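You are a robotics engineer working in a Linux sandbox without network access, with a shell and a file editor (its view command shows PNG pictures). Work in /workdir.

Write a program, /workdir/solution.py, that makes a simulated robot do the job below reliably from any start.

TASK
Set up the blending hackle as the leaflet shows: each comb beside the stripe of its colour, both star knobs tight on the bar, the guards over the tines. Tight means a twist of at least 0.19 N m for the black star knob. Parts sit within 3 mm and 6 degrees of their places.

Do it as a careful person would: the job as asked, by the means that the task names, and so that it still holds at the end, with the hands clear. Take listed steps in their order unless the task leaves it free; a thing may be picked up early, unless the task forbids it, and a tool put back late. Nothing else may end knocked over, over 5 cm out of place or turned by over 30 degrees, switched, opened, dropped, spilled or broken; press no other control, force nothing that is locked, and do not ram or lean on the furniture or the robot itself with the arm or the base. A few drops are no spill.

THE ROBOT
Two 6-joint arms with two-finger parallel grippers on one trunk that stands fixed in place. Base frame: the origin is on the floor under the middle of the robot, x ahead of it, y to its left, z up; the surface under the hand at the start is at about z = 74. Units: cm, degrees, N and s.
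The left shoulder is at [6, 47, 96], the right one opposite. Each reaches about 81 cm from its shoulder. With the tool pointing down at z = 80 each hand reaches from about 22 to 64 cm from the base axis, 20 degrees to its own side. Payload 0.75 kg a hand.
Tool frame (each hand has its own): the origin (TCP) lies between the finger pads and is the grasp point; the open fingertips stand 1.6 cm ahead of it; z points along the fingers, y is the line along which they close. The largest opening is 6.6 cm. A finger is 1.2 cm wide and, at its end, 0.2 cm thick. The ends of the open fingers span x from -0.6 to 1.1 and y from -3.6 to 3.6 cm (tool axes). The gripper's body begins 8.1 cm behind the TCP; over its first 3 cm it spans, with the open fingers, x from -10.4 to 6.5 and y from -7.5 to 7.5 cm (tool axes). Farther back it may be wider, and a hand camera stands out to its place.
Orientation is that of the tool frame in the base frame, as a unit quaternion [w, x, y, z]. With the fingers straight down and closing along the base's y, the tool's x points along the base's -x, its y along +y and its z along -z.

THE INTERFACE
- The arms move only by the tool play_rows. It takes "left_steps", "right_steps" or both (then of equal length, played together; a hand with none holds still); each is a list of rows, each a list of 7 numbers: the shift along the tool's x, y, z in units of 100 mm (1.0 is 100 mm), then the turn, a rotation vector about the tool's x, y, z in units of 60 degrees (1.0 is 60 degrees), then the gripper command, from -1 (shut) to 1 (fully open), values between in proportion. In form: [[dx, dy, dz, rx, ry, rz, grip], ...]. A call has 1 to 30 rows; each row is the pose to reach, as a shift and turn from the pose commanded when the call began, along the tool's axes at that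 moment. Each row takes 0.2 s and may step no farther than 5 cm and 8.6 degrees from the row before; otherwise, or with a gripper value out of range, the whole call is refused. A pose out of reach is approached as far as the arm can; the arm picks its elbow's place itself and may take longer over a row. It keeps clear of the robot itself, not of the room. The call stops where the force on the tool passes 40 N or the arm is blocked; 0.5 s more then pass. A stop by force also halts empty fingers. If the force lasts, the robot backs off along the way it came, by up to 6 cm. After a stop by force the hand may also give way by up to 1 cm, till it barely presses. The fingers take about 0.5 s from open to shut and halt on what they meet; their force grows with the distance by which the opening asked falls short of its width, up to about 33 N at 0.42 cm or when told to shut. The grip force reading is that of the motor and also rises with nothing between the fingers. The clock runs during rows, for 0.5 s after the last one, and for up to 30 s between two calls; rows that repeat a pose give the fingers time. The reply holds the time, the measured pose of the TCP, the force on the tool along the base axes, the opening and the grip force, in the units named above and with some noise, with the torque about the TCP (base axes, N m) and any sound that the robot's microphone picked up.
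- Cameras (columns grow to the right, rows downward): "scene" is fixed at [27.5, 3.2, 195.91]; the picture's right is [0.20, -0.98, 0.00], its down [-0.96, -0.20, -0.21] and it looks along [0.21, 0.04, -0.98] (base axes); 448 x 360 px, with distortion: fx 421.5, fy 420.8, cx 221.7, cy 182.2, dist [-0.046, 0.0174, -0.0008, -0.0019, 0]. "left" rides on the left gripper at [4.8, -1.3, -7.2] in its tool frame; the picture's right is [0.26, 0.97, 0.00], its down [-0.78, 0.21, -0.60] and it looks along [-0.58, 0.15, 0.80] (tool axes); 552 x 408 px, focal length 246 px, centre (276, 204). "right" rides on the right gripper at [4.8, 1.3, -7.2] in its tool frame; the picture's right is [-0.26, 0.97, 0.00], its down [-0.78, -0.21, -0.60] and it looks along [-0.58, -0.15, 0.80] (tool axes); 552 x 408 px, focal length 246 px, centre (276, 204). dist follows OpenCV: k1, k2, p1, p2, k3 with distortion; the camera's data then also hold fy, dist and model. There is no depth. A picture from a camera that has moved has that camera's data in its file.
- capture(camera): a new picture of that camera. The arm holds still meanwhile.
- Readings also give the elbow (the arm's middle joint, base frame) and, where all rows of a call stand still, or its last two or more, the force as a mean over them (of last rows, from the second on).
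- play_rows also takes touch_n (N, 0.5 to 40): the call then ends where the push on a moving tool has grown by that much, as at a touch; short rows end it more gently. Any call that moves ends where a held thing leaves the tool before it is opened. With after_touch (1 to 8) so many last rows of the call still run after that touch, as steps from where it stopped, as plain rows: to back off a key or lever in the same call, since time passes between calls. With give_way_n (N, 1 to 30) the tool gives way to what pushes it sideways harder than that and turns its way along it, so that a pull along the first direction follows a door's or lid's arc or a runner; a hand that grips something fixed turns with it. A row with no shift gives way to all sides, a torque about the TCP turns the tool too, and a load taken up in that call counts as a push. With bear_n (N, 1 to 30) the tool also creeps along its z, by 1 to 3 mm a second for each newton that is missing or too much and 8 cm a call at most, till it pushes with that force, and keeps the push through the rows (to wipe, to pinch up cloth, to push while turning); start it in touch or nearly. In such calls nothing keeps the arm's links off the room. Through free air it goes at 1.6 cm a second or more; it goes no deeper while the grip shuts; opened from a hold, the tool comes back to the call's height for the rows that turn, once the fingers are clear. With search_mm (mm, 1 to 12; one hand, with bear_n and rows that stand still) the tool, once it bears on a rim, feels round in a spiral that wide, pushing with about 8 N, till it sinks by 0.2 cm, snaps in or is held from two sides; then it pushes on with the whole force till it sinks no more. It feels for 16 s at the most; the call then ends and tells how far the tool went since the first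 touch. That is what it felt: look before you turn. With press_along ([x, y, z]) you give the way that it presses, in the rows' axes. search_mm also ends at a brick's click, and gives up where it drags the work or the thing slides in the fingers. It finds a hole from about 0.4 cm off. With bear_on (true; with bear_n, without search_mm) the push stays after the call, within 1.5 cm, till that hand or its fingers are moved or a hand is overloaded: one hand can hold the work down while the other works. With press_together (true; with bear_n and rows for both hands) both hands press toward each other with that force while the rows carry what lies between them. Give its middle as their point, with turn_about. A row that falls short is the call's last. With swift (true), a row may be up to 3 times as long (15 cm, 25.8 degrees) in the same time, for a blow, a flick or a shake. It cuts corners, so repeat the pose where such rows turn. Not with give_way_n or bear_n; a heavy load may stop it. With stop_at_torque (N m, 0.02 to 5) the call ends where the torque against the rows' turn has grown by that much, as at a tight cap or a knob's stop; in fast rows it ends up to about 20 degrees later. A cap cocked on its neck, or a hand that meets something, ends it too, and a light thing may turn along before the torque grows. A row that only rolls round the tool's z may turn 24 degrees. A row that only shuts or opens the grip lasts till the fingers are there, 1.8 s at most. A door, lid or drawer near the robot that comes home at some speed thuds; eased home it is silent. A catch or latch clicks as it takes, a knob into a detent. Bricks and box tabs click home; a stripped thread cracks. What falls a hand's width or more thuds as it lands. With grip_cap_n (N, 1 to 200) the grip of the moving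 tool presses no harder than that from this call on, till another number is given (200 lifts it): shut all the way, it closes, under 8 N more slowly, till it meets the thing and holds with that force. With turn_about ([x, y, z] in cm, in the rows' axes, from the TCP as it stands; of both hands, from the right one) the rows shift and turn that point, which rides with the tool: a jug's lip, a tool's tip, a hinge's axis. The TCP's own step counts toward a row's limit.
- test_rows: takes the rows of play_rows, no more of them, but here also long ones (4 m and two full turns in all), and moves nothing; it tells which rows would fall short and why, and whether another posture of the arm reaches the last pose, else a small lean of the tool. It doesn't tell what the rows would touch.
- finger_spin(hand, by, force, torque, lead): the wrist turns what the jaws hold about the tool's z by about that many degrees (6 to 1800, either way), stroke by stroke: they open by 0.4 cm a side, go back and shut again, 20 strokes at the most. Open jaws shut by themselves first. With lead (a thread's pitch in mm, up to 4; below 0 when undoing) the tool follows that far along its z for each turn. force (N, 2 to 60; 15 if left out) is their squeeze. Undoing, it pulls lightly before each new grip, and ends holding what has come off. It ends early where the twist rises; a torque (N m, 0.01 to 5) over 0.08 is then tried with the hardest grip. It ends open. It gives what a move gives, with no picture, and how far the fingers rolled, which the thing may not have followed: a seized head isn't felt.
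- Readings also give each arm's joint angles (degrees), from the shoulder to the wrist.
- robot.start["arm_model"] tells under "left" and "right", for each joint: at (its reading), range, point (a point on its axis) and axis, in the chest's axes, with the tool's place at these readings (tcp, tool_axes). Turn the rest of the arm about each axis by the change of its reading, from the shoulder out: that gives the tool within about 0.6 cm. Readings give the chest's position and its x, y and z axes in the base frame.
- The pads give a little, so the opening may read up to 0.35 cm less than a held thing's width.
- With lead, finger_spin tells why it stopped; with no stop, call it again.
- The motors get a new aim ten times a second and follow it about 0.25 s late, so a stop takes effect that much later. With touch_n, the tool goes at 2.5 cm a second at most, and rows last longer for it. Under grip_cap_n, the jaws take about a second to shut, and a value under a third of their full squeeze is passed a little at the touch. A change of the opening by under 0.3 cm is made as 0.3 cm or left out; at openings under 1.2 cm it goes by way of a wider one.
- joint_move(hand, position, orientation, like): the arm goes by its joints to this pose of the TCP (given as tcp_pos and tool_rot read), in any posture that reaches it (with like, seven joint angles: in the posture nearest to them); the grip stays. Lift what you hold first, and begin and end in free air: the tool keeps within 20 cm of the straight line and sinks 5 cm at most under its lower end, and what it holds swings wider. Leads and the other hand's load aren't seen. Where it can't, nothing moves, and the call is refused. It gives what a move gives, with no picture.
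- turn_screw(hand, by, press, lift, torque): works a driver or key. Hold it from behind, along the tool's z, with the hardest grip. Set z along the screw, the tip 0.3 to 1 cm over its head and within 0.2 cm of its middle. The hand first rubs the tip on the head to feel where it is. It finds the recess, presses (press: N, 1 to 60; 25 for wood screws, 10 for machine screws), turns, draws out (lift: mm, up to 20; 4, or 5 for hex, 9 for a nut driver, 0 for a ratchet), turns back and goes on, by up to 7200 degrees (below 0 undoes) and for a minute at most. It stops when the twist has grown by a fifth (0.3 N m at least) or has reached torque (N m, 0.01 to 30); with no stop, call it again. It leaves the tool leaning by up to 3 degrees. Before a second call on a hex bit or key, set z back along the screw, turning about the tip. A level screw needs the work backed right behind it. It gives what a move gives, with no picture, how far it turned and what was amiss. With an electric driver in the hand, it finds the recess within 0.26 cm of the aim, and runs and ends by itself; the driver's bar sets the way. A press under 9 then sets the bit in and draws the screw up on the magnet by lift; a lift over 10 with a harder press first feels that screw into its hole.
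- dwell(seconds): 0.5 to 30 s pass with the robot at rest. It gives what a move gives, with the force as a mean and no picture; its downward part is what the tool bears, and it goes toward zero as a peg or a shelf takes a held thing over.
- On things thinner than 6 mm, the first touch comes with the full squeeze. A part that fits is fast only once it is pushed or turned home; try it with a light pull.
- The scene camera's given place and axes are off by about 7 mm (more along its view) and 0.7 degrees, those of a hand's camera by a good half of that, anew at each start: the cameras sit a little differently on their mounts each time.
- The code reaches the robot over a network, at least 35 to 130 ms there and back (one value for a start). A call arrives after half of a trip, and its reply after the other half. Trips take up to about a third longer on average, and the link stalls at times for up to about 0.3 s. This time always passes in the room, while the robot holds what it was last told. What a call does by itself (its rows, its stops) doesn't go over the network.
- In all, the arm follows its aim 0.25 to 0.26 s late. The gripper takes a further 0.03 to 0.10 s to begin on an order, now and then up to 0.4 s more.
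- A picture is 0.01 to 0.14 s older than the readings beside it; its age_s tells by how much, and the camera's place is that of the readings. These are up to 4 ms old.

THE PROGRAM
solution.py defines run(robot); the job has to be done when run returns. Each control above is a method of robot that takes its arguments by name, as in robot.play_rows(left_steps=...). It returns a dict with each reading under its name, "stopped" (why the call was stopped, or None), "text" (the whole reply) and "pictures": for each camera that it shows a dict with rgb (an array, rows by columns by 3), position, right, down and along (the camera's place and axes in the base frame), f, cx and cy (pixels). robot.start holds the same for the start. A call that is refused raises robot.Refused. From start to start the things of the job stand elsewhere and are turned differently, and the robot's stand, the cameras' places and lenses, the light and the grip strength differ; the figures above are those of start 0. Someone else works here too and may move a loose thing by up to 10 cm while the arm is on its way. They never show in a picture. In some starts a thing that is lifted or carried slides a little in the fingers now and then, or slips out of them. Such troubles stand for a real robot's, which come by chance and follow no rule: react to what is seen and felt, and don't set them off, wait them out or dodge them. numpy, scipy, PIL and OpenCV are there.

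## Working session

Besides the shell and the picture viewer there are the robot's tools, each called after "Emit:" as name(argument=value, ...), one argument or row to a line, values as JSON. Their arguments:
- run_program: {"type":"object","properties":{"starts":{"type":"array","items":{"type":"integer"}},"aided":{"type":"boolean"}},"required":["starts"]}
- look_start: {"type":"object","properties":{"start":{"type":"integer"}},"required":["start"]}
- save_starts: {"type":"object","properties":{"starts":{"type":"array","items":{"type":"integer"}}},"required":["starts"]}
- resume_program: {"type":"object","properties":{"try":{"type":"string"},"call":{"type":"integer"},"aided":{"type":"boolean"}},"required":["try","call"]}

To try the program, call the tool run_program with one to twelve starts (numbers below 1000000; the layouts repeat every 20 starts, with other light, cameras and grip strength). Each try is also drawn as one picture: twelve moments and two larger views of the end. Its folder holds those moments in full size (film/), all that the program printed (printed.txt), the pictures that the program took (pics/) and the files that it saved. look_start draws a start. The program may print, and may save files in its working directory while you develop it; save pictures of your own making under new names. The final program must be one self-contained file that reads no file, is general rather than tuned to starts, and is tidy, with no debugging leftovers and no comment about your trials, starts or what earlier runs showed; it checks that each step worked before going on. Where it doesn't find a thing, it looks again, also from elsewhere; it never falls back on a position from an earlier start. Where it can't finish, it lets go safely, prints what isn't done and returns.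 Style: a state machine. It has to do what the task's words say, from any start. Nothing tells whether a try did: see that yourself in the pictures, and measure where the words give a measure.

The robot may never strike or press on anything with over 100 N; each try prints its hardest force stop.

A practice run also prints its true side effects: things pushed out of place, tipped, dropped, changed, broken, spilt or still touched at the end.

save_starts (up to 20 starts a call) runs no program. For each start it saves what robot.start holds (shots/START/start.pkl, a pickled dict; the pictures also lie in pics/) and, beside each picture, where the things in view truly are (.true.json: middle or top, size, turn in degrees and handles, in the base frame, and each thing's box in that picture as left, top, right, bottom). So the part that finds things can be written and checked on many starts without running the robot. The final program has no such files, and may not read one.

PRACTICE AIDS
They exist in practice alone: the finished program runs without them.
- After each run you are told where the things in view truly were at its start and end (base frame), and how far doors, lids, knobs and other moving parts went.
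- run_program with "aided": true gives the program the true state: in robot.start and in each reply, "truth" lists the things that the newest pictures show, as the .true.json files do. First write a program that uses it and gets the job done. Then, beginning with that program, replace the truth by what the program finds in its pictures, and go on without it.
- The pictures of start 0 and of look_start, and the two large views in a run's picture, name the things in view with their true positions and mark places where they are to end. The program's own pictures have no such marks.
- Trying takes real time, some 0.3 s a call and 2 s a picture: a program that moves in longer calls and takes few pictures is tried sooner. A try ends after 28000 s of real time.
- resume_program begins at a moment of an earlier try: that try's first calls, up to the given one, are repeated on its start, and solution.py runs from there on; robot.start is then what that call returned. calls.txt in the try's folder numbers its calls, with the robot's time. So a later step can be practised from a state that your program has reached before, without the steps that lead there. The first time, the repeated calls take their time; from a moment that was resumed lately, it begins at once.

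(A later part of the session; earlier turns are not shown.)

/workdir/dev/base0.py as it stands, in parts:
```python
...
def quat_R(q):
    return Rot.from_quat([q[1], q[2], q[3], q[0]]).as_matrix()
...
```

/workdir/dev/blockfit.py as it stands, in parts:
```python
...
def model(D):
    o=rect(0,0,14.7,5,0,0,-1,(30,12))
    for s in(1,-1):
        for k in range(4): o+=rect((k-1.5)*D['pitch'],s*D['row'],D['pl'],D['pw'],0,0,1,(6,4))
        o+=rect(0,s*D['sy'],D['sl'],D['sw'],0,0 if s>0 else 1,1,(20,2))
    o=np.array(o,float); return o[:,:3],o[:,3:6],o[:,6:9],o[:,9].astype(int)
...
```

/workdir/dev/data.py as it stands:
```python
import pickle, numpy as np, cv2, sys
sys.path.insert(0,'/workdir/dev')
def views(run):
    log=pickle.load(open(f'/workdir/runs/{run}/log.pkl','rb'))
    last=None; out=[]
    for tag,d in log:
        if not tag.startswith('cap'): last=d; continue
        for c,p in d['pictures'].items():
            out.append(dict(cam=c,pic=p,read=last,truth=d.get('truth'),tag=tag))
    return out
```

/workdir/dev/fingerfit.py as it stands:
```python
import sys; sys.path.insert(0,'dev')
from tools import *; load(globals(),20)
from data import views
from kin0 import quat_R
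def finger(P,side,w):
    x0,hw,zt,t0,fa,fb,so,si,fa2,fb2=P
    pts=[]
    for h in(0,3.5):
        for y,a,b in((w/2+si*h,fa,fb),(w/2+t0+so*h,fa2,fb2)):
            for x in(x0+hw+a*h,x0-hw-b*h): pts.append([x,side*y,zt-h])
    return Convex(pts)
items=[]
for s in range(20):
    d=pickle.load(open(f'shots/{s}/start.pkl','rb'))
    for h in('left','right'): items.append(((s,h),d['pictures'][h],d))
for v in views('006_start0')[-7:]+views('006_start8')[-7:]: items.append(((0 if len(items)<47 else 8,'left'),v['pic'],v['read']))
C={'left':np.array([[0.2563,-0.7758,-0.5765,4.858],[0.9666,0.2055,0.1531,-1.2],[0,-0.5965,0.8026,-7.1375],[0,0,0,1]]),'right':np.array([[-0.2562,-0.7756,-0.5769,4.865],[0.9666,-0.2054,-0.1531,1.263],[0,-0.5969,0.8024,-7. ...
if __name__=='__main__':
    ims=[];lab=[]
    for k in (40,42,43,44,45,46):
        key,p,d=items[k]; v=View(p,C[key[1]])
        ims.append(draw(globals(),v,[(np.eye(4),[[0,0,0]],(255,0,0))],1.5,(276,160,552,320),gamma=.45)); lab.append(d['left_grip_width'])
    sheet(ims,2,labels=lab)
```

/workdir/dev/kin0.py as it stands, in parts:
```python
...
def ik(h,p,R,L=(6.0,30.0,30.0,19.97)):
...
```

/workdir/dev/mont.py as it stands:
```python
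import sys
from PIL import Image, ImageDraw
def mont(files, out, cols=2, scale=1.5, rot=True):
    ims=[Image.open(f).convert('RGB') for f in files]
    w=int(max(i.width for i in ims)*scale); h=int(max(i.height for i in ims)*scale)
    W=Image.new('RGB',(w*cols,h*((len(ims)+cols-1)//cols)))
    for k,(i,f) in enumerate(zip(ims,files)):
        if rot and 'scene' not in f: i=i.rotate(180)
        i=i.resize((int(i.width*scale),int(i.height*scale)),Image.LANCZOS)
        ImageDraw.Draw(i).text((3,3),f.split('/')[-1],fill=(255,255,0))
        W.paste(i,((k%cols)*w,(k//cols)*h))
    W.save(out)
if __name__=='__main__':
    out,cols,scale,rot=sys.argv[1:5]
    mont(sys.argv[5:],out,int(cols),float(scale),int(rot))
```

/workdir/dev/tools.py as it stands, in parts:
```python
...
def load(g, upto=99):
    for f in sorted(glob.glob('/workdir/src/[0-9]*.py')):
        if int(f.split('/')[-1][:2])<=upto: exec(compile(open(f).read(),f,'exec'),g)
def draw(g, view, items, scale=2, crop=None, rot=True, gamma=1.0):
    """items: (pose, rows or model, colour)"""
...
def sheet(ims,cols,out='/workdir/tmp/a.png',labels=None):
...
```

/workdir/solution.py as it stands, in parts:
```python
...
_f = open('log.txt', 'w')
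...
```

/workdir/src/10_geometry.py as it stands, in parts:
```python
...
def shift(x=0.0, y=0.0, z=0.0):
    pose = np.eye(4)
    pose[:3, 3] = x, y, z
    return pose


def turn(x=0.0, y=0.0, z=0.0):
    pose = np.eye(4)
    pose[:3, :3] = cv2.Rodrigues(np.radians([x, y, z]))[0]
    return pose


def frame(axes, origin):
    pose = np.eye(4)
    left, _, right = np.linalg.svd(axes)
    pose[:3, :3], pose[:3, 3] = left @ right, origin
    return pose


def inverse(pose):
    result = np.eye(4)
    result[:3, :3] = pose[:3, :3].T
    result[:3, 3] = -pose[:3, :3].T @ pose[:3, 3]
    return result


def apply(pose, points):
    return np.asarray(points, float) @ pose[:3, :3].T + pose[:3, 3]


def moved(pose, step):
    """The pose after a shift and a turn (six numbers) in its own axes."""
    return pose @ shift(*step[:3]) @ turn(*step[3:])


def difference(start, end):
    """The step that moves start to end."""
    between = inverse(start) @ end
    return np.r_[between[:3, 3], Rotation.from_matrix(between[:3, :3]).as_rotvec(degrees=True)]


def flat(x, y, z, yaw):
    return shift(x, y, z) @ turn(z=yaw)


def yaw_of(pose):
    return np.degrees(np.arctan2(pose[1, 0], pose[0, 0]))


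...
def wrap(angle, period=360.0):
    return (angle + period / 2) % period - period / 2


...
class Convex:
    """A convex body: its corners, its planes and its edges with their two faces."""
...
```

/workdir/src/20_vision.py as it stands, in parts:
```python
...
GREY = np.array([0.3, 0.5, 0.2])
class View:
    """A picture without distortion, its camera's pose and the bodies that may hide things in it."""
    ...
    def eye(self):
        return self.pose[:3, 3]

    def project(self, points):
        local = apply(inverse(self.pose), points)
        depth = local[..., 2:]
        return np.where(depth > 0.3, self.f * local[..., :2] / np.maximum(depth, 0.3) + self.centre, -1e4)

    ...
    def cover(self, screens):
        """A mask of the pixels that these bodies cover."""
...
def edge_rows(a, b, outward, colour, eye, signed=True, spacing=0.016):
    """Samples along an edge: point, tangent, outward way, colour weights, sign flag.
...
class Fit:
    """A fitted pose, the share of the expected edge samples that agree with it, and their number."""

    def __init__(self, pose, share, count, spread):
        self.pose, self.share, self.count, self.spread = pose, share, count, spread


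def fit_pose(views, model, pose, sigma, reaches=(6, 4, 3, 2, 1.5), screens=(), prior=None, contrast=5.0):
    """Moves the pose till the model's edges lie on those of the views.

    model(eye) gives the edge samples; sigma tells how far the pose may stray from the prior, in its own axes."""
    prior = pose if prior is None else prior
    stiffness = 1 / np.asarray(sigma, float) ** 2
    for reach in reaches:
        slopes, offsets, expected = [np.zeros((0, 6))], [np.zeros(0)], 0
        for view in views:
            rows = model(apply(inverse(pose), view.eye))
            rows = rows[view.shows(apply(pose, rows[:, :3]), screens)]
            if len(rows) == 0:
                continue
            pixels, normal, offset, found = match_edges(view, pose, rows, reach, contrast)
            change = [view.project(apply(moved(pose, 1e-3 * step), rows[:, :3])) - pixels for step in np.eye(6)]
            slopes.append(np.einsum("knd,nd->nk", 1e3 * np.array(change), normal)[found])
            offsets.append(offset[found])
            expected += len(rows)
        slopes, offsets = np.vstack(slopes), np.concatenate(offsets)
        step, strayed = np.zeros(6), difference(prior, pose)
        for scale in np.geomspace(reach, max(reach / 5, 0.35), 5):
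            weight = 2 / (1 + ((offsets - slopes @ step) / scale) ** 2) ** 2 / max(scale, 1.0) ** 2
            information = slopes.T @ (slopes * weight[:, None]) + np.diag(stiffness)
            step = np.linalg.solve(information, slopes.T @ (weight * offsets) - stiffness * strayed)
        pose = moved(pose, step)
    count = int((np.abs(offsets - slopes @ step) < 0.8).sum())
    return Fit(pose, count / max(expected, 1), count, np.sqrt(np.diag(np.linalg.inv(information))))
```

```bash
cd /workdir; cat > tmp/t.py <<'EOF'
import sys; sys.path.insert(0,'dev')
from errfit import *
mounts=pickle.load(open('tmp/mounts.pkl','rb'))
for run,h,rows in sets:
    s=1 if h=='right' else -1
    c=np.array([42.4,4.4,77.2] if run[-1]=='9' else [41.7,-5.2,77.2])
    log=pickle.load(open(f'runs/{run}/log.pkl','rb')); mv=[d for t,d in log if t=='move']
    for r in rows:
        r['qq']=np.radians(r['q']*[s,1,1,s,1,s]); d=c-r['tcp']
        T=np.eye(6); T[:3,3:]=np.array([np.cross(a,d) for a in np.eye(3)]).T*np.pi/180
        u=d-r['R']@[4.8,0,-7.2]; u/=np.linalg.norm(u); a=np.cross(u,[0,0,1]); a/=np.linalg.norm(a); B=np.eye(6); B[:3,:3]=[a,np.cross(u,a),u]
        r['W']=np.diag(1/np.array([.06,.06,.15,.8,.8,.25]))@B@T
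        i=[k for k,d in enumerate(mv) if np.allclose(d[h+'_tcp_pos'],r['tcp'],atol=1e-6)][0]
        p0,R0=np.array(mv[i-1][h+'_tcp_pos']),quat_R(mv[i-1][h+'_tool_rot']); p1,R1=r['tcp'],r['R']
        a=ik(h,p1+(p0-p1)*.08,R1@Rot.from_rotvec(Rot.from_matrix(R1.T@R0).as_rotvec()*.08).as_matrix()); b=ik(h,p1,R1)
        r['d']=np.sign((b-a)[[0,1,3,4,5,6]]*[s,1,1,s,1,s]) if a is not None and b is not None else np.zeros(6)
    sig=[3]*6+[.6]*3+[.3]*3+[.05,.05,.3,.01,.01,.3]
    A0=np.vstack([r['W']@np.hstack([r['J'],r['Jc'],r['Jb']]) for r in rows]); y=np.concatenate([r['W']@r['y'] for r in rows])
    def solve(A,sig):
        x=np.linalg.solve(A.T@A+np.diag(1/np.array(sig)**2),A.T@y); e=y-A@x; return (e**2).sum()+((x/sig)**2).sum(),x,(e.reshape(-1,6)*[.06,.06,.15,.8,.8,.25]).std(0)
    cc,x,rms=solve(A0,sig); print(run,h,'%.0f'%cc,rms,x[:6],x[6:12],x[12:],'finger',-mounts[(int(run[9:]),h)][:3,3])
    cands={}
    for i in range(6):
        for k in(1,2,3,4,6): cands['j%d k%d'%(i,k)]=(lambda r,i=i,k=k:np.outer(r['J'][:,i],[np.sin(k*r['qq'][i]),np.cos(k*r['qq'][i])]),[2,2])
        cands['bx%d'%i]=(lambda r,i=i:r['Jb'][:,i:i+1],[3])
        cands['back%d'%i]=(lambda r,i=i:r['J'][:,i:i+1]*r['d'][i],[1])
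        cands['sag%d'%i]=(lambda r,i=i:r['J'][:,i:i+1]*r['tau'][i],[3])
        cands['gsign%d'%i]=(lambda r,i=i:r['J'][:,i:i+1]*np.tanh(r['tau'][i]/.03),[1])
    cands['upper']=(lambda r:np.r_[(r['o'][2][0]-r['o'][1][0])/30,0,0,0][:,None],[.5]); cands['fore']=(lambda r:np.r_[r['o'][3][1],0,0,0][:,None],[.5])
    for step in range(4):
        out=[]
        for k,(f,sg) in cands.items():
            A=np.c_[A0,np.vstack([r['W']@f(r) for r in rows])]; out.append((*solve(A,sig+sg),k,A,sg))
        out.sort(key=lambda o:o[0]); cc,x,rms,k,A0,sg=out[0]; sig=sig+sg
        print('   ',k,'%.0f'%cc,rms,x[-len(sg):],x[6:9],'| next',[(o[3],int(o[0])) for o in out[1:4]])
EOF
python tmp/t.py
```

```text
004_start9 right 292 [0.09 0.07 0.2  0.72 0.61 0.22] [ 0.95 -0.25 -0.36 -2.28  0.36 -0.4 ] [-0.06  0.22 -0.16 -0.45 -0.57 -0.01] [-0.06 -0.1  -0.74  0.    0.    0.43] finger [-0.31  0.2   0.18]
    j0 k2 230 [0.05 0.07 0.19 0.67 0.65 0.24] [-0.2  -0.45] [-0.08  0.21  0.19] | next [('j0 k1', 230), ('j0 k3', 230), ('j0 k4', 232)]
    bx4 200 [0.04 0.07 0.2  0.6  0.67 0.25] [1.] [-0.01  0.22  0.24] | next [('sag2', 205), ('bx3', 207), ('j2 k1', 213)]
    sag2 175 [0.03 0.05 0.19 0.61 0.66 0.25] [-0.53] [-0.04  0.21  0.25] | next [('bx2', 185), ('j2 k1', 185), ('j2 k2', 186)]
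    bx2 157 [0.03 0.06 0.19 0.6  0.65 0.22] [-1.53] [-0.02  0.21  0.18] | next [('bx3', 164), ('j2 k2', 165), ('j2 k1', 165)]
004_start9 left 599 [0.08 0.18 0.25 1.08 0.5  0.23] [-1.26  0.05  0.29  2.95 -1.37 -1.94] [-0.02  0.56  0.23  0.17  0.21 -0.03] [-0.07  0.05 -0.08 -0.    0.    0.77] finger [-0.11  0.48  0.58]
    j0 k2 538 [0.06 0.17 0.27 1.   0.51 0.31] [0.   0.46] [-0.01  0.55  0.49] | next [('j0 k3', 538), ('j0 k1', 538), ('j0 k4', 542)]
    upper 478 [0.04 0.16 0.24 0.94 0.6  0.34] [0.51] [0.06 0.58 0.74] | next [('j2 k2', 483), ('j2 k1', 486), ('j2 k3', 491)]
    back1 439 [0.04 0.15 0.23 0.9  0.61 0.35] [0.1] [0.05 0.55 0.8 ] | next [('bx0', 447), ('j5 k1', 448), ('sag2', 449)]
    bx4 412 [0.04 0.15 0.24 0.87 0.58 0.36] [0.93] [0.07 0.51 0.82] | next [('j5 k1', 413), ('j1 k6', 418), ('sag2', 420)]
004_start11 right 304 [0.08 0.09 0.18 0.66 0.75 0.25] [ 1.07 -0.84  0.2  -3.64  0.85  2.67] [ 0.51  0.48 -0.59  0.18 -0.49  0.02] [ 0.1   0.1  -0.98 -0.    0.    0.35] finger [ 0.32  0.28 -0.17]
    fore 206 [0.06 0.07 0.15 0.63 0.78 0.25] [0.52] [ 0.53  0.44 -0.44] | next [('j2 k1', 213), ('j2 k2', 218), ('j2 k3', 235)]
    j0 k2 164 [0.05 0.06 0.15 0.59 0.83 0.21] [ 0.35 -0.41] [ 0.54  0.41 -0.18] | next [('j0 k3', 163), ('j0 k1', 164), ('j0 k4', 164)]
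    j1 k2 134 [0.05 0.04 0.1  0.57 0.81 0.22] [-0.03 -0.72] [ 0.44  0.41 -0.08] | next [('j1 k1', 134), ('j1 k3', 136), ('j1 k4', 140)]
    j2 k2 122 [0.04 0.04 0.1  0.59 0.8  0.21] [-0.11 -0.2 ] [ 0.43  0.42 -0.08] | next [('j2 k3', 122), ('j2 k1', 122), ('upper', 123)]
004_start11 left 391 [0.11 0.09 0.21 0.65 0.48 0.31] [-0.36  0.31  0.24  0.82 -0.48 -2.12] [ 0.49  0.28 -0.8  -0.01  0.12 -0.04] [-0.06  0.07  0.18  0.    0.    0.21] finger [ 0.31  0.28 -0.32]
    j0 k3 300 [0.06 0.08 0.23 0.55 0.51 0.39] [-0.39  0.06] [ 0.51  0.23 -0.47] | next [('j0 k2', 300), ('j0 k4', 301), ('j0 k1', 302)]
    upper 241 [0.05 0.08 0.18 0.54 0.5  0.36] [0.46] [ 0.54  0.31 -0.36] | next [('sag2', 270), ('bx4', 276), ('j2 k1', 280)]
    sag2 208 [0.05 0.06 0.18 0.57 0.5  0.35] [-0.74] [ 0.56  0.32 -0.42] | next [('bx0', 213), ('bx1', 216), ('j5 k1', 224)]
    bx0 180 [0.04 0.06 0.16 0.6  0.48 0.33] [-0.86] [ 0.5   0.32 -0.35] | next [('bx1', 183), ('j5 k1', 188), ('bx3', 197)]
```

```bash
cd /workdir
python - <<'EOF'
import re
s=open('src/20_vision.py').read()
s=s.replace('''    """A fitted pose, the share of the expected edge samples that agree with it, and their number."""

    def __init__(self, pose, share, count, spread):
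        self.pose, self.share, self.count, self.spread = pose, share, count, spread
''','''    """A fitted pose, the share and number of the expected edge samples that agree with it, and its covariance."""

    def __init__(self, pose, share, count, covariance):
        self.pose, self.share, self.count, self.covariance = pose, share, count, covariance
''').replace("np.sqrt(np.diag(np.linalg.inv(information))))","np.linalg.inv(information))")
open('src/20_vision.py','w').write(s)
EOF
cat > src/30_arm.py <<'EOF'

# ------------------------------------------------------------------ the arms

SHOULDER = np.array([6.0, 47.0, 96.0])
UPPER_ARM, ELBOW_SET, FOREARM, HAND = 30.0, 6.0, 30.0, 19.97
JOINT_LOW = np.array([-170, -45, 27, -115, 14, -168])
JOINT_HIGH = np.array([170, 66, 150, 115, 122, 168])
OPEN = 6.6
DOWN = np.diag([-1.0, 1.0, -1.0, 1.0])
TIPS = shift(0.47, 0.0, 1.6)
CAMERAS = {
    "left": frame([[0.2563, -0.7758, -0.5765], [0.9666, 0.2055, 0.1531], [0, -0.5965, 0.8026]], [4.858, -1.2, -7.138]),
    "right": frame([[-0.2562, -0.7756, -0.5769], [0.9666, -0.2054, -0.1531], [0, -0.5969, 0.8024]],
                   [4.865, 1.263, -7.223]),
}
# How far the terms of an arm's error model may stray: base, flange, joint zeros, waves of the big joints, links.
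ERROR_SIGMA = np.r_[[0.3] * 6, [0.15] * 3, [0.3] * 3, 1, 1, 1, 2.5, 1.5, 2.5, [0.45] * 6, 0.3, 0.3]


def hand_pose(point, heading, lean=0.0):
    """The tool with its fingertips at the point, its camera facing the heading and its fingers leaning that way."""
    return shift(*point) @ turn(z=heading) @ turn(y=-lean) @ DOWN @ inverse(TIPS)


def forward(shoulder, angles, stretch=(0.0, 0.0)):
    waist, lift, elbow, roll, pitch, spin = angles
    return (shift(*shoulder) @ turn(z=waist) @ turn(y=lift) @ shift(ELBOW_SET, 0, UPPER_ARM + stretch[0])
            @ turn(y=elbow) @ shift(z=FOREARM + stretch[1]) @ turn(z=roll) @ turn(y=pitch) @ turn(z=spin)
            @ shift(z=HAND))


def backward(shoulder, pose):
    """The joint angles for a tool pose; for one out of reach, those of the straight arm."""
    wrist = pose[:3, 3] - HAND * pose[:3, 2] - shoulder
    upper, span = np.hypot(UPPER_ARM, ELBOW_SET), np.linalg.norm(wrist)
    bend = np.arctan2(ELBOW_SET, UPPER_ARM)
    cosines = (upper ** 2 + span ** 2 - FOREARM ** 2) / (2 * upper * span), \
        (span ** 2 - upper ** 2 - FOREARM ** 2) / (2 * upper * FOREARM)
    inner, outer = np.arccos(np.clip(cosines, -1, 1))
    waist, lift, elbow = np.degrees([np.arctan2(wrist[1], wrist[0]),
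                                     np.arctan2(np.hypot(*wrist[:2]), wrist[2]) - inner - bend, outer + bend])
    rest = (turn(z=waist) @ turn(y=lift + elbow))[:3, :3].T @ pose[:3, :3]
    hand = np.arctan2(rest[1, 2], rest[0, 2]), np.arccos(np.clip(rest[2, 2], -1, 1)), np.arctan2(rest[2, 1], -rest[2, 0])
    return np.r_[waist, lift, elbow, np.degrees(hand)]


def in_range(angles):
    return bool(((angles > JOINT_LOW) & (angles < JOINT_HIGH)).all())


def finger_rows(width):
    """Samples along the dark outline of the two open fingertips."""
    rows = []
    for side in (1, -1):
        front, rear = np.array([[0.964, side * (width / 2 + 0.031), 1.672], [-0.016, side * (width / 2 - 0.019), 1.555]])
        for a, b, outward in ((front, front + [0.609, side * 1.275, -3], [1, 0, 0.6]), (front, rear, [0, -side, 0.5]),
                              (rear, rear + [-1.053, side * 0.285, -3], [-0.3, -side, 0])):
            rows.append(edge_rows(a, b, outward, -GREY, CAMERAS["left"][:3, 3], spacing=0.013))
    return np.vstack(rows)


def finger_body(side, levels):
    return Convex([[x, side * y, z] for z, xs, ys in levels for x in xs for y in ys])


FINGERS = {side: [finger_body(side, [(1.72, (-0.08, 1.02), (-0.05, 0.1)), (-4.2, (-2.15, 2.25), (0.45, 2.6))]),
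                  finger_body(side, [(-4.05, (-2.1, 2.35), (0.4, 2.5)), (-4.7, (-2.3, 3.0), (0.4, 2.65)),
                                     (-6.2, (-2.8, 2.95), (0.4, 2.75))])] for side in (1, -1)}


def finger_screens(pose, width):
    return [(pose @ shift(y=side * width / 2), bodies) for side, bodies in FINGERS.items()]


class Arm:
    """One arm. Its poses are those of the real fingers: the motor readings corrected by an error model."""

    def __init__(self, robot, name):
        self.robot, self.name = robot, name
        self.side = 1 if name == "left" else -1
        self.shoulder = SHOULDER * [1, self.side, 1]
        self.errors = np.zeros(len(ERROR_SIGMA))
        self.mount = CAMERAS[name]
        self.friction = np.ones(6)
        self.order = OPEN
        self.read(robot.start)
        self.aim = frame(DOWN[:3, :3], robot.start[name + "_tcp_pos"])
        self.way = np.zeros(6)

    def read(self, reply):
        w, x, y, z = reply[self.name + "_tool_rot"]
        self.angles = backward(self.shoulder, frame(Rotation.from_quat([x, y, z, w]).as_matrix(),
                                                    reply[self.name + "_tcp_pos"]))
        self.width = reply[self.name + "_grip_width"]
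        self.reply = reply

    def pose_at(self, angles, errors=None):
        errors = self.errors if errors is None else errors
        wave = np.radians(2 * (angles[:3] - [-35 * self.side, 35, 70]))
        angles = angles + errors[12:18] + np.r_[errors[18:21] * np.sin(wave) + errors[21:24] * (np.cos(wave) - 1), 0, 0, 0]
        base = moved(shift(*self.shoulder), errors[:6])
        return moved(base @ forward(np.zeros(3), angles, errors[24:26]), errors[6:12])

    @property
    def pose(self):
        return self.pose_at(self.angles)

    def solve(self, pose):
        """The joint angles that put the real fingers at this pose."""
        ideal = angles = backward(self.shoulder, pose)
        aim = pose
        for _ in range(3):
            aim = pose @ inverse(self.pose_at(angles)) @ forward(self.shoulder, angles)
            angles = backward(self.shoulder, aim)
        angles[5] = ideal[5] + wrap(angles[5] - ideal[5])
        return angles

    def reaches(self, pose):
        return in_range(self.solve(pose))

    def bearing(self, point):
        return np.degrees(np.arctan2(point[1] - self.shoulder[1], point[0] - self.shoulder[0]))

    def distance(self, point):
        return np.linalg.norm(point[:2] - self.shoulder[:2])

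    def slack(self, angles):
        """How far each joint sags under its order, and how far friction lets it trail."""
        lift, fore = np.radians([angles[1], angles[1] + angles[2]])
        load = 5.4 * np.sin(lift + 0.17) + 2.9 * np.sin(fore)
        return (np.array([0, 0.2 + 0.14 * load, 0.35, 0, 0, 0]),
                self.friction * [0.15, 0.2 + 0.1 * abs(load), 0.45, 0.17, 0.17, 0.17])

    def order_for(self, angles, way):
        sag, trail = self.slack(angles)
        return forward(self.shoulder, angles - sag + way * trail)

    def play(self, orders, **options):
        """Sends poses to the motors, 30 at a time. Tells whether all of them were played."""
        for first in range(0, len(orders), 30):
            part = orders[first:first + 30]
            grip = float(np.clip(2 * self.order / OPEN - 1, -1, 1))
            rows = [(difference(self.aim, order) / [10, 10, 10, 60, 60, 60]).tolist() + [grip] for order in part]
            self.read(self.robot.play_rows(**{self.name + "_steps": rows}, **options))
            self.aim = part[-1]
            if self.reply["stopped"]:
                self.resume()
                return False
        return True

    def resume(self):
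        """Takes up from the readings after the robot has moved or stopped by itself."""
        self.way = np.zeros(6)
        self.aim = self.order_for(self.angles, self.way)

    def trace(self, path, free=True, **options):
        """Leads the joints along a path, each with the lead that its friction needs."""
        orders, before, start_way = [], self.angles, self.way.copy()
        for angles in path:
            moving = np.abs(angles - before) > 0.03
            self.way = np.where(moving, np.sign(angles - before), self.way)
            before = np.where(moving, angles, before)
            orders.append(self.order_for(angles, self.way))
        rows, last = [], self.aim
        for order in orders:
            step = difference(last, order)
            count = int(max(np.linalg.norm(step[:3]) / 4.6, np.linalg.norm(step[3:]) / 8.2)) + 1
            rows += [moved(last, step * k / count) for k in range(1, count + 1)]
            last = order
        start = self.angles
        done = self.play(rows, **options)
        if done and free:
            turned_back = (self.way * start_way < 0) & (np.abs(path[-1] - start) < 12)
            short = self.way * (path[-1] - self.angles) / self.slack(self.angles)[1]
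            self.friction *= 1 + 0.2 * turned_back * np.clip(short, -0.5, 0.5)
            self.aim = self.order_for(self.angles, self.way)
        return done

    def route(self, stations, speed, straight):
        """Joint angles for rows through the stations, at a speed in cm a row, slowing down at the end."""
        dense, last = [self.angles], self.pose
        for station in stations:
            step = difference(last, station)
            count = int(max(np.linalg.norm(step[:3]) / 2, np.linalg.norm(step[3:]) / 6)) + 1
            if straight:
                dense += [self.solve(moved(last, step * k / count)) for k in range(1, count + 1)]
            else:
                dense += list(np.linspace(dense[-1], self.solve(station), count + 1)[1:])
            last = station
        dense = np.array(dense)
        if not all(in_range(angles) for angles in dense[-1:]):
            raise Trouble(f"the {self.name} hand can't reach there")
        poses = [forward(self.shoulder, angles) for angles in dense]
        steps = np.array([difference(a, b) for a, b in zip(poses, poses[1:])])
        lengths = np.maximum(np.linalg.norm(steps[:, :3], axis=1), np.linalg.norm(steps[:, 3:], axis=1) / 2.2)
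        marks = np.r_[0, np.cumsum(np.maximum(lengths, 0.25 * np.abs(np.diff(dense, axis=0)).max(1)) + 1e-6)]
        stops, pace = [marks[-1]], min(speed, 0.12)
        while stops[-1] - pace > 0:
            stops.append(stops[-1] - pace)
            pace = min(speed, 2.5 * pace)
        return np.array([[np.interp(stop, marks, joint) for joint in dense.T] for stop in stops[::-1]])

    def go(self, *stations, speed=3.5, straight=True, free=True, **options):
        return self.trace(self.route(stations, speed, straight), free, **options)

    def miss(self, pose, point=(0, 0, 0)):
        """How far a point that rides with the tool lies from where this pose would put it."""
        return np.linalg.norm(apply(pose, point) - apply(self.pose, point))

    def settle(self, pose, point=(0, 0, 0), within=0.05, speed=1.5):
        """Goes to the pose and corrects what friction left."""
        for _ in range(3):
            self.go(pose, speed=speed)
            if self.miss(pose, point) < within:
                break

    def grip(self, width, rows=2, **options):
        self.order = width
        self.play([self.aim] * rows, **options)

    def view(self, picture=None):
        picture = picture or self.robot.capture(camera=self.name)["pictures"][self.name]
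        view = View(picture, self.pose @ self.mount)
        view.arm, view.angles = self, self.angles
        view.screens = finger_screens(self.pose, self.width)
        return view

    def find_fingers(self, picture):
        """Measures the camera's place on the gripper from the open fingers in its picture."""
        rows = finger_rows(self.width)
        fit = fit_pose([View(picture, CAMERAS[self.name])], lambda eye: rows, np.eye(4), [0.35] * 3 + [0.25] * 3,
                       (24, 24, 16, 10, 6, 4, 3, 2))
        self.mount = inverse(fit.pose) @ CAMERAS[self.name]
        return fit.share > 0.8


class Trouble(Exception):
    """A step did not work."""


class Calibration:
    """A Kalman filter over both arms' error models and the places of the things that lie flat on the table."""

    def __init__(self, arms):
        self.arms = arms
        self.values = np.zeros(2 * len(ERROR_SIGMA))
        self.covariance = np.diag(np.tile(ERROR_SIGMA, 2) ** 2)
        self.marks = {}

    def add(self, name, pose):
        """Starts a landmark anew near this pose."""
        if name not in self.marks:
            self.marks[name] = len(self.values), pose[2, 3]
            self.values, self.covariance = np.pad(self.values, (0, 3)), np.pad(self.covariance, (0, 3))
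        own = slice(self.marks[name][0], self.marks[name][0] + 3)
        self.values[own] = pose[0, 3], pose[1, 3], yaw_of(pose)
        self.covariance[own], self.covariance[:, own] = 0, 0
        self.covariance[own, own] = np.diag([10.0, 10.0, 20.0]) ** 2

    def place(self, name, values=None):
        first, height = self.marks[name]
        x, y, yaw = (self.values if values is None else values)[first:first + 3]
        return flat(x, y, height, yaw)

    def update(self, name, view, fit):
        """Takes in a sighting of a landmark, and puts the view's camera where the new model has it."""
        arm, size = view.arm, len(ERROR_SIGMA)
        seen = inverse(view.pose) @ fit.pose
        own = size * self.arms.index(arm) + np.arange(size)
        used = np.r_[own, self.marks[name][0] + np.arange(3)]
        noise = 4 * fit.covariance + np.diag([0.1, 0.1, 0.15, 0.8, 0.8, 0.3]) ** 2

        def misfit(values):
            return difference(self.place(name, values), arm.pose_at(view.angles, values[own]) @ arm.mount @ seen)

        for fresh in (False, True):
            values = self.values
            for _ in range(2):
                slopes, now = np.zeros((6, len(values))), misfit(values)
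                slopes[:, used] = np.array([misfit(values + 1e-3 * step) - now
                                            for step in np.eye(len(values))[used]]).T * 1e3
                surprise = now + slopes @ (self.values - values)
                weight = np.linalg.inv(slopes @ self.covariance @ slopes.T + noise)
                gain = self.covariance @ slopes.T @ weight
                values = self.values - gain @ surprise
            self.surprise = surprise @ weight @ surprise
            if self.surprise < 30:
                self.values, self.covariance = values, self.covariance - gain @ slopes @ self.covariance
                break
            if not fresh:
                self.add(name, flat(*fit.pose[:2, 3], self.marks[name][1], yaw_of(fit.pose)))
        for number, each in enumerate(self.arms):
            each.errors = self.values[size * number:size * (number + 1)].copy()
        view.move_to(arm.pose_at(view.angles) @ arm.mount)
        return view.pose @ seen
EOF
python - <<'EOF'
s=open('/workdir/src/20_vision.py').read()
s=s.replace('''    def project(self, points):''','''    def move_to(self, pose):
        change = pose @ inverse(self.pose)
        self.pose, self.screens = pose, [(change @ place, bodies) for place, bodies in self.screens]

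    def project(self, points):''')
open('/workdir/src/20_vision.py','w').write(s)
EOF
cat > tmp/t.py <<'EOF'
import sys; sys.path.insert(0,'dev')
from tools import *; load(globals(),30)
import time
class R: pass
worst=0
for s in range(20):
    r=R(); r.start=pickle.load(open(f'shots/{s}/start.pkl','rb'))
    for h in('left','right'):
        a=Arm(r,h); sg=-a.side
        q=np.array(r.start[h+'_joint angles'])[[0,1,3,4,5,6]]*[sg,1,1,sg,1,sg]
        t=time.time(); ok=a.find_fingers(r.start['pictures'][h]); worst=max(worst,abs(q-a.angles).max())
        if not ok or s<2: print(s,h,ok,a.angles,time.time()-t)
print(worst)
import fingerfit
ims=[]
for k in(40,42,44,46):
    key,p,d=fingerfit.items[k]; r.start=pickle.load(open(f'shots/0/start.pkl','rb')); a=Arm(r,'left'); a.find_fingers(r.start['pictures']['left']); a.width=d['left_grip_width']
    v=a.view(p); m=v.cover(v.screens); v.rgb[m]=v.rgb[m]*[2,1,1]; ims.append(draw(globals(),v,[(np.eye(4),[[0,0,0]],(0,0,0))],1,gamma=.6))
sheet(ims,2)
EOF
python tmp/t.py
```

```text
0 left True [43.65  1.92 84.85 -0.04 94.85 43.42] 0.012020587921142578
0 right True [50.66  9.45 74.97 -0.08 96.41 50.43] 0.010268926620483398
1 left True [-50.33   7.52  80.15  -0.    93.23 -50.21] 0.00974893569946289
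1 right True [60.04 11.16 70.99 -0.01 98.77 59.81] 0.009468555450439453
0.30625377903245976
```

View /workdir/tmp/a.png

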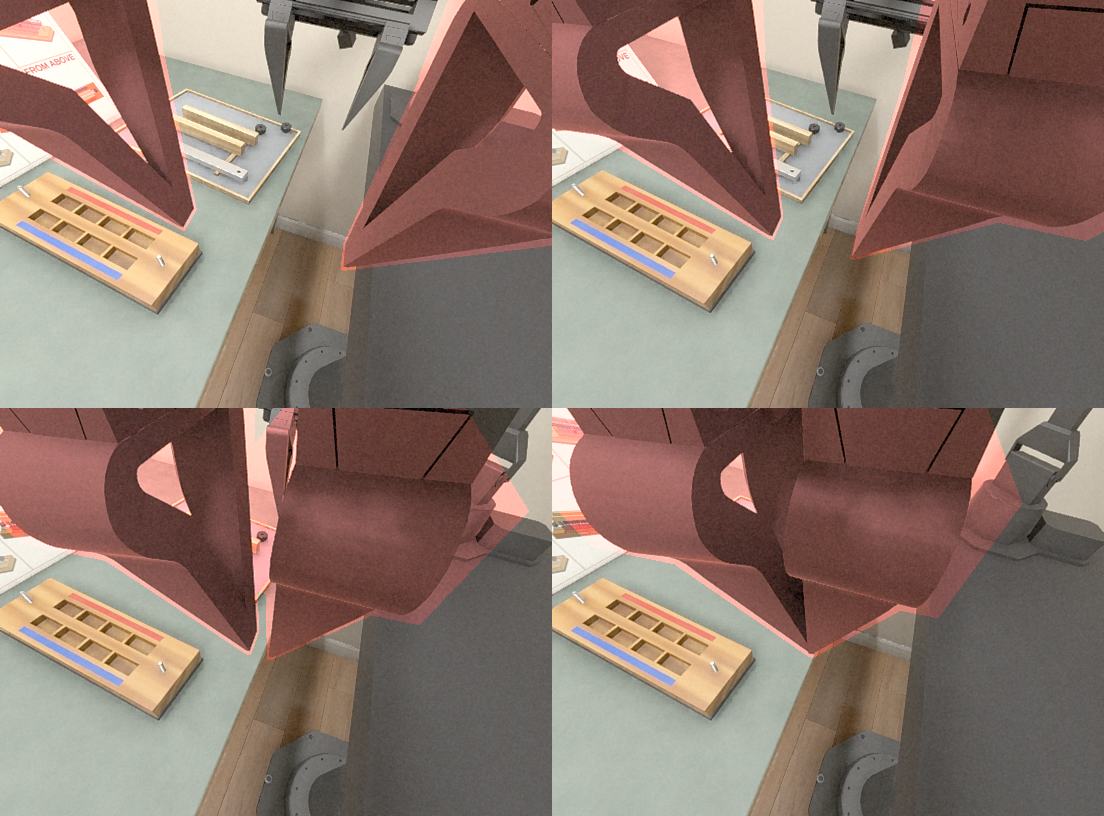

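```bash
cd /workdir; cat > tmp/t.py <<'EOF'
import sys; sys.path.insert(0,'dev')
from tools import *; load(globals(),30)
from kin0 import quat_R
def dd(d,h):
    side=1 if h=='left' else -1; sg=-side
    q=np.array(d[h+'_joint angles'])[[0,1,3,4,5,6]]*[sg,1,1,sg,1,sg]
    T=frame(quat_R(d[h+'_tool_rot']),d[h+'_tcp_pos']); F=forward(SHOULDER*[1,side,1],q)
    return np.r_[T[:3,3]-F[:3,3],Rotation.from_matrix(T[:3,:3]@F[:3,:3].T).as_rotvec(degrees=True)]
for s in range(20):
    d=pickle.load(open(f'shots/{s}/start.pkl','rb'))
    print(s,d['chest position'],d['chest axes'][0],dd(d,'left'),dd(d,'right'))
for run in('004_start9','004_start11','006_start8'):
    mv=[d for t,d in pickle.load(open(f'runs/{run}/log.pkl','rb')) if t=='move']
    for h in('left','right'):
        D=np.array([dd(d,h) for d in mv]); print(run,h,D.mean(0).round(3),D.std(0).round(3))
    print(np.ptp([d['chest position'] for d in mv],axis=0),np.ptp([d['chest axes'] for d in mv],axis=0).max())
EOF
python tmp/t.py
```

```text
0 [0.02, -0.01, 96.0] [1.0, 0.0004, 0.0] [ 0.   -0.02  0.02 -0.05 -0.15  0.12] [-0.01 -0.04  0.   -0.01  0.03  0.04]
1 [0.01, -0.01, 96.0] [1.0, 0.0, 0.0] [-0.04  0.02 -0.02 -0.   -0.   -0.01] [-0.01 -0.02 -0.02 -0.07 -0.08  0.02]
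2 [-0.01, -0.02, 96.01] [1.0, 0.0004, 0.0] [-0.04 -0.03 -0.01 -0.12 -0.07  0.04] [-0.02 -0.04  0.05  0.1  -0.04 -0.06]
3 [0.01, 0.01, 96.01] [1.0, 0.0, 0.0] [ 0.01  0.04  0.02 -0.01 -0.11 -0.03] [-0.01 -0.07  0.03  0.01 -0.11 -0.07]
4 [0.0, 0.01, 96.0] [1.0, 0.0, 0.0] [-0.01  0.03 -0.01  0.01 -0.04  0.07] [-0.02 -0.04  0.04  0.02 -0.1   0.04]
5 [0.0, -0.01, 96.0] [1.0, 0.0004, 0.0] [-0.06 -0.   -0.04 -0.03 -0.02  0.13] [-0.02 -0.05  0.01 -0.02  0.02 -0.07]
6 [0.01, 0.01, 96.0] [1.0, 0.0, 0.0] [0.   0.05 0.02 0.02 0.01 0.07] [-0.04 -0.02  0.05 -0.02 -0.05  0.03]
7 [0.0, -0.01, 96.0] [1.0, 0.0, 0.0] [-0.02 -0.02 -0.   -0.02 -0.1   0.07] [-0.03 -0.02 -0.02 -0.02  0.02 -0.06]
8 [0.02, 0.01, 95.99] [1.0, 0.0, 0.0] [-0.02 -0.02  0.01 -0.04 -0.11  0.02] [ 0.01 -0.02  0.    0.04 -0.05 -0.07]
9 [0.01, -0.0, 96.01] [1.0, 0.0, 0.0] [-0.    0.    0.04 -0.15 -0.1   0.1 ] [-0.03 -0.01  0.    0.07 -0.06  0.05]
10 [-0.01, -0.01, 95.99] [1.0, 0.0, 0.0] [-0.04  0.01 -0.   -0.02 -0.   -0.01] [-0.01  0.01  0.02  0.09  0.01  0.03]
11 [-0.01, 0.0, 95.99] [1.0, 0.0, 0.0] [-0.    0.02  0.02 -0.03 -0.08 -0.04] [-0.04 -0.04 -0.06 -0.13  0.02  0.02]
12 [-0.0, 0.02, 95.99] [1.0, 0.0004, 0.0] [-0.04  0.05 -0.05  0.16 -0.06 -0.03] [-0.02 -0.    0.04  0.16 -0.07  0.02]
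13 [0.01, -0.02, 96.0] [1.0, 0.0, 0.0] [ 0.01  0.04  0.06 -0.07 -0.09  0.07] [-0.03 -0.05 -0.06 -0.02  0.07 -0.08]
14 [-0.02, -0.02, 96.0] [1.0, 0.0, 0.0] [-0.    0.04  0.02 -0.03 -0.11  0.07] [ 0.02 -0.03 -0.02  0.05 -0.06 -0.05]
15 [0.0, -0.01, 95.99] [1.0, 0.0004, 0.0] [-0.01  0.04  0.05 -0.02 -0.11 -0.03] [ 0.01  0.    0.01 -0.05 -0.03 -0.06]
16 [0.0, 0.01, 96.01] [1.0, 0.0, 0.0] [-0.01  0.02 -0.02 -0.01 -0.11 -0.02] [-0.08 -0.02 -0.02  0.02 -0.1   0.03]
17 [-0.02, -0.01, 96.01] [1.0, 0.0, 0.0] [-0.02 -0.03  0.01 -0.02 -0.02  0.02] [-0.01 -0.05 -0.02  0.02 -0.07 -0.07]
18 [-0.01, 0.01, 96.0] [1.0, 0.0, 0.0] [ 0.    0.01  0.01  0.   -0.1   0.03] [-0.02 -0.01  0.01  0.02 -0.1   0.04]
19 [0.0, 0.02, 96.0] [1.0, 0.0004, 0.0] [-0.02  0.03  0.02 -0.03 -0.07  0.07] [-0.01 -0.01  0.01  0.01 -0.11 -0.04]
004_start9 left [-0.04  0.01 -0.   -0.01 -0.01  0.04] [0.02 0.02 0.03 0.05 0.06 0.06]
004_start9 right [-0.03 -0.03  0.   -0.01 -0.02 -0.03] [0.02 0.02 0.03 0.04 0.06 0.05]
[0. 0. 0.] 0.0
004_start11 left [-0.03  0.02  0.01 -0.01 -0.02  0.02] [0.03 0.03 0.03 0.06 0.06 0.07]
004_start11 right [-0.04 -0.02 -0.    0.   -0.   -0.05] [0.03 0.02 0.03 0.07 0.07 0.06]
[0. 0. 0.] 0.0
006_start8 left [-0.02  0.02 -0.   -0.03 -0.05  0.07] [0.02 0.02 0.03 0.07 0.07 0.06]
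006_start8 right [-0.03 -0.02  0.01  0.   -0.03 -0.06] [0.02 0.03 0.03 0.06 0.07 0.05]
[0. 0. 0.] 0.0
```

```bash
cd /workdir; python - <<'EOF'
s=open('src/30_arm.py').read()
s=s.replace("30.0, 6.0, 30.0, 19.97","30.0, 5.955, 30.0, 19.97")
s=s.replace('''        self.angles = backward(self.shoulder, frame(Rotation.from_quat([x, y, z, w]).as_matrix(),
                                                    reply[self.name + "_tcp_pos"]))
''','''        joints = np.delete(reply[self.name + "_joint angles"], 2) * [-self.side, 1, 1, -self.side, 1, -self.side]
        axes = Rotation.from_quat([x, y, z, w]).as_matrix() + forward(self.shoulder, joints)[:3, :3]
        self.angles = backward(self.shoulder, frame(axes, reply[self.name + "_tcp_pos"]))
''')
s=s.replace("> 0.03\n","> 0.04\n")
open('src/30_arm.py','w').write(s)
EOF
cat > dev/hooks.py <<'EOF'

# ---- dev hooks
import pickle as _pickle, time as _time, traceback as _tb
np.set_printoptions(linewidth=220, suppress=True, precision=2)
_logf = None
_T0 = _time.time()
VIEWS = []
def LOG(*a):
    global _logf
    if _logf is None: _logf = open(globals().get('LOGNAME', 'log.txt'), 'w')
    print(*a, file=_logf, flush=True)
class Recorder:
    def __init__(s, robot):
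        s._r = robot; s.start = robot.start; s.Refused = robot.Refused; s.n = 0
        s._f = open('replies.pkl', 'wb') if not getattr(robot, 'replay', False) else None
        s._dump(('start', {}, dict(robot.start)))
    def _dump(s, x):
        if s._f: _pickle.dump(x, s._f); s._f.flush()
    def __getattr__(s, k):
        def call(**kw):
            try: rep = getattr(s._r, k)(**kw)
            except s.Refused as e:
                s._dump((k, kw, str(e))); LOG('REFUSED', k, e); raise
            s.n += 1; s._dump((k, kw, dict(rep)))
            if k not in ('play_rows', 'capture') or rep.get('stopped'): LOG('#%d' % s.n, k, {a: b for a, b in kw.items() if 'steps' not in a}, rep['text'].split('\n')[0][:400])
            elif 'sound' in rep['text'] or 'heard' in rep['text']: LOG('#%d' % s.n, 'SOUND', [l for l in rep['text'].split('\n') if 'sound' in l or 'heard' in l])
            return rep
        return call
_trace, _view, _grip = Arm.trace, Arm.view, Arm.grip
def _trace2(s, path, free=True, **o):
    r = _trace(s, path, free, **o); want = s.pose_at(path[-1]); tip = (s.pose @ TIPS)[:3, 3]
    LOG('  #%d t%.0f' % (s.robot.n, s.reply['clock']), s.name[0], 'rows', len(path), 'tip', tip, 'miss', tip - (want @ TIPS)[:3, 3], 'dq', s.angles - path[-1], 'w', s.width, 'F', s.reply[s.name + '_contact_force'], '' if free else 'contact')
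    return r
def _view2(s, picture=None):
    v = _view(s, picture); v.n = s.robot.n; v.width = s.width; VIEWS.append(v); LOG('  #%d view' % v.n, s.name[0], 'V%d' % (len(VIEWS) - 1)); return v
def _grip2(s, *a, **k):
    r = _grip(s, *a, **k); LOG('  #%d grip' % s.robot.n, s.name[0], a, k, '->', s.width, s.reply[s.name + '_grip_force']); return r
Arm.trace, Arm.view, Arm.grip = _trace2, _view2, _grip2
_run = run
def run(robot):
    r = Recorder(robot)
    try: _run(r)
    except Exception as e:
        if type(e).__name__ == 'EndOfReplay': raise
        LOG(_tb.format_exc()); print('EXC', repr(e))
    LOG('real time %.0f' % (_time.time() - _T0))
EOF
cat > build.sh <<'EOF'
#!/bin/bash
# build.sh final | dev | <experiment file> [upto]
cd /workdir
case "$1" in
 final) cat src/[0-9]*.py > solution.py;;
 dev) cat src/[0-9]*.py dev/hooks.py > solution.py;;
 *) cat src/[0-8]*.py "$1" dev/hooks.py > solution.py;;
esac
python -m py_compile solution.py
EOF
chmod +x build.sh
cat >> dev/tools.py <<'EOF'
def replies(run):
    f=open(f'/workdir/runs/{run}/replies.pkl','rb'); out=[]
    while True:
        try: out.append(pickle.load(f))
        except (EOFError,pickle.UnpicklingError): return out
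class EndOfReplay(Exception): pass
class Replay:
    replay=True
    class Refused(Exception): pass
    def __init__(s,run,upto=None): s.log=replies(run)[:upto and upto+1]; s.start=s.log[0][2]; s.i=0
    def __getattr__(s,k):
        def call(**kw):
            s.i+=1
            if s.i>=len(s.log) or s.log[s.i][0]!=k: raise EndOfReplay(s.i,k)
            if isinstance(s.log[s.i][2],str): raise s.Refused(s.log[s.i][2])
            return s.log[s.i][2]
        return call
def truth(s):
    T={}
    for f in glob.glob(f'/workdir/shots/{s%20}/pics/*.true.json'):
        for t in json.load(open(f))['things']: T[(t['name'],tuple(t['centre']))]=t
    return list(T.values())
def pics(g,run):
    """all views of a recorded run, with finger-calibrated but otherwise raw arms"""
    r=Replay(run); arms={h:g['Arm'](r,h) for h in('left','right')}; out=[]
    for h,a in arms.items(): a.find_fingers(r.start['pictures'][h])
    for n,(k,kw,rep) in enumerate(r.log):
        if isinstance(rep,str): continue
        if 'left_tcp_pos' in rep:
            for a in arms.values(): a.read(rep)
        for c,p in rep.get('pictures',{}).items():
            if c in arms: v=arms[c].view(p); v.n=n; v.width=arms[c].width; out.append(v)
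    return arms,out
EOF
python dev/mont.py tmp/a.png 5 0.75 0 $(for s in $(seq 0 19); do ls shots/$s/pics/*scene.png; done)
```

```text
(no output)
```

View /workdir/tmp/a.png

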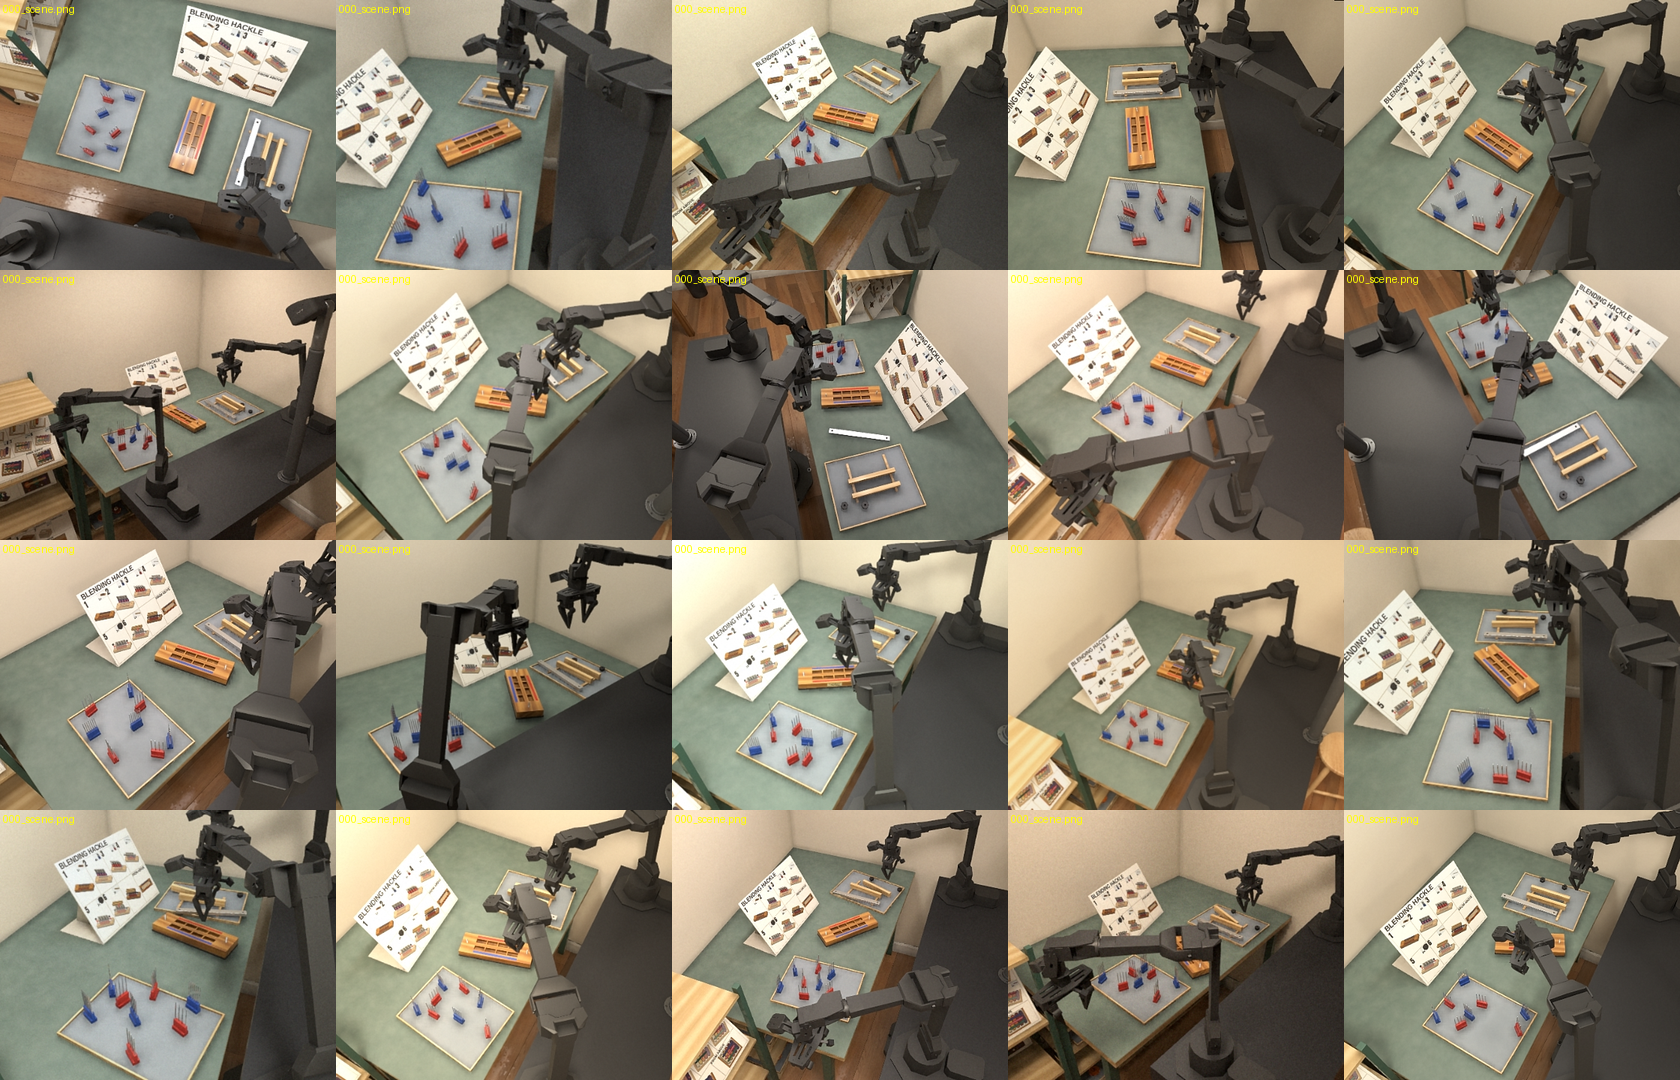

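```bash
cd /workdir; cat > dev/ex6.py <<'EOF'

def run(robot):
    arms = [Arm(robot, n) for n in ("left", "right")]
    for a in arms: a.find_fingers(robot.start["pictures"][a.name])
    left, right = arms
    def look(a, p, h, lean):
        a.go(hand_pose((p[0], p[1] * a.side, p[2]), h * a.side, lean), straight=False); a.view()
    look(right, (29, 36, 108), 0, 10)
    look(left, (29, 34, 108), 0, 10)
    look(left, (36, 14, 106), -90, 5)
    look(left, (42, 44, 108), -90, 2)
    look(right, (36, 14, 106), -90, 5)
    look(right, (42, 47, 108), -90, -4)
    robot.capture(camera="scene")
EOF
./build.sh dev/ex6.py
```

```text
(no output)
```

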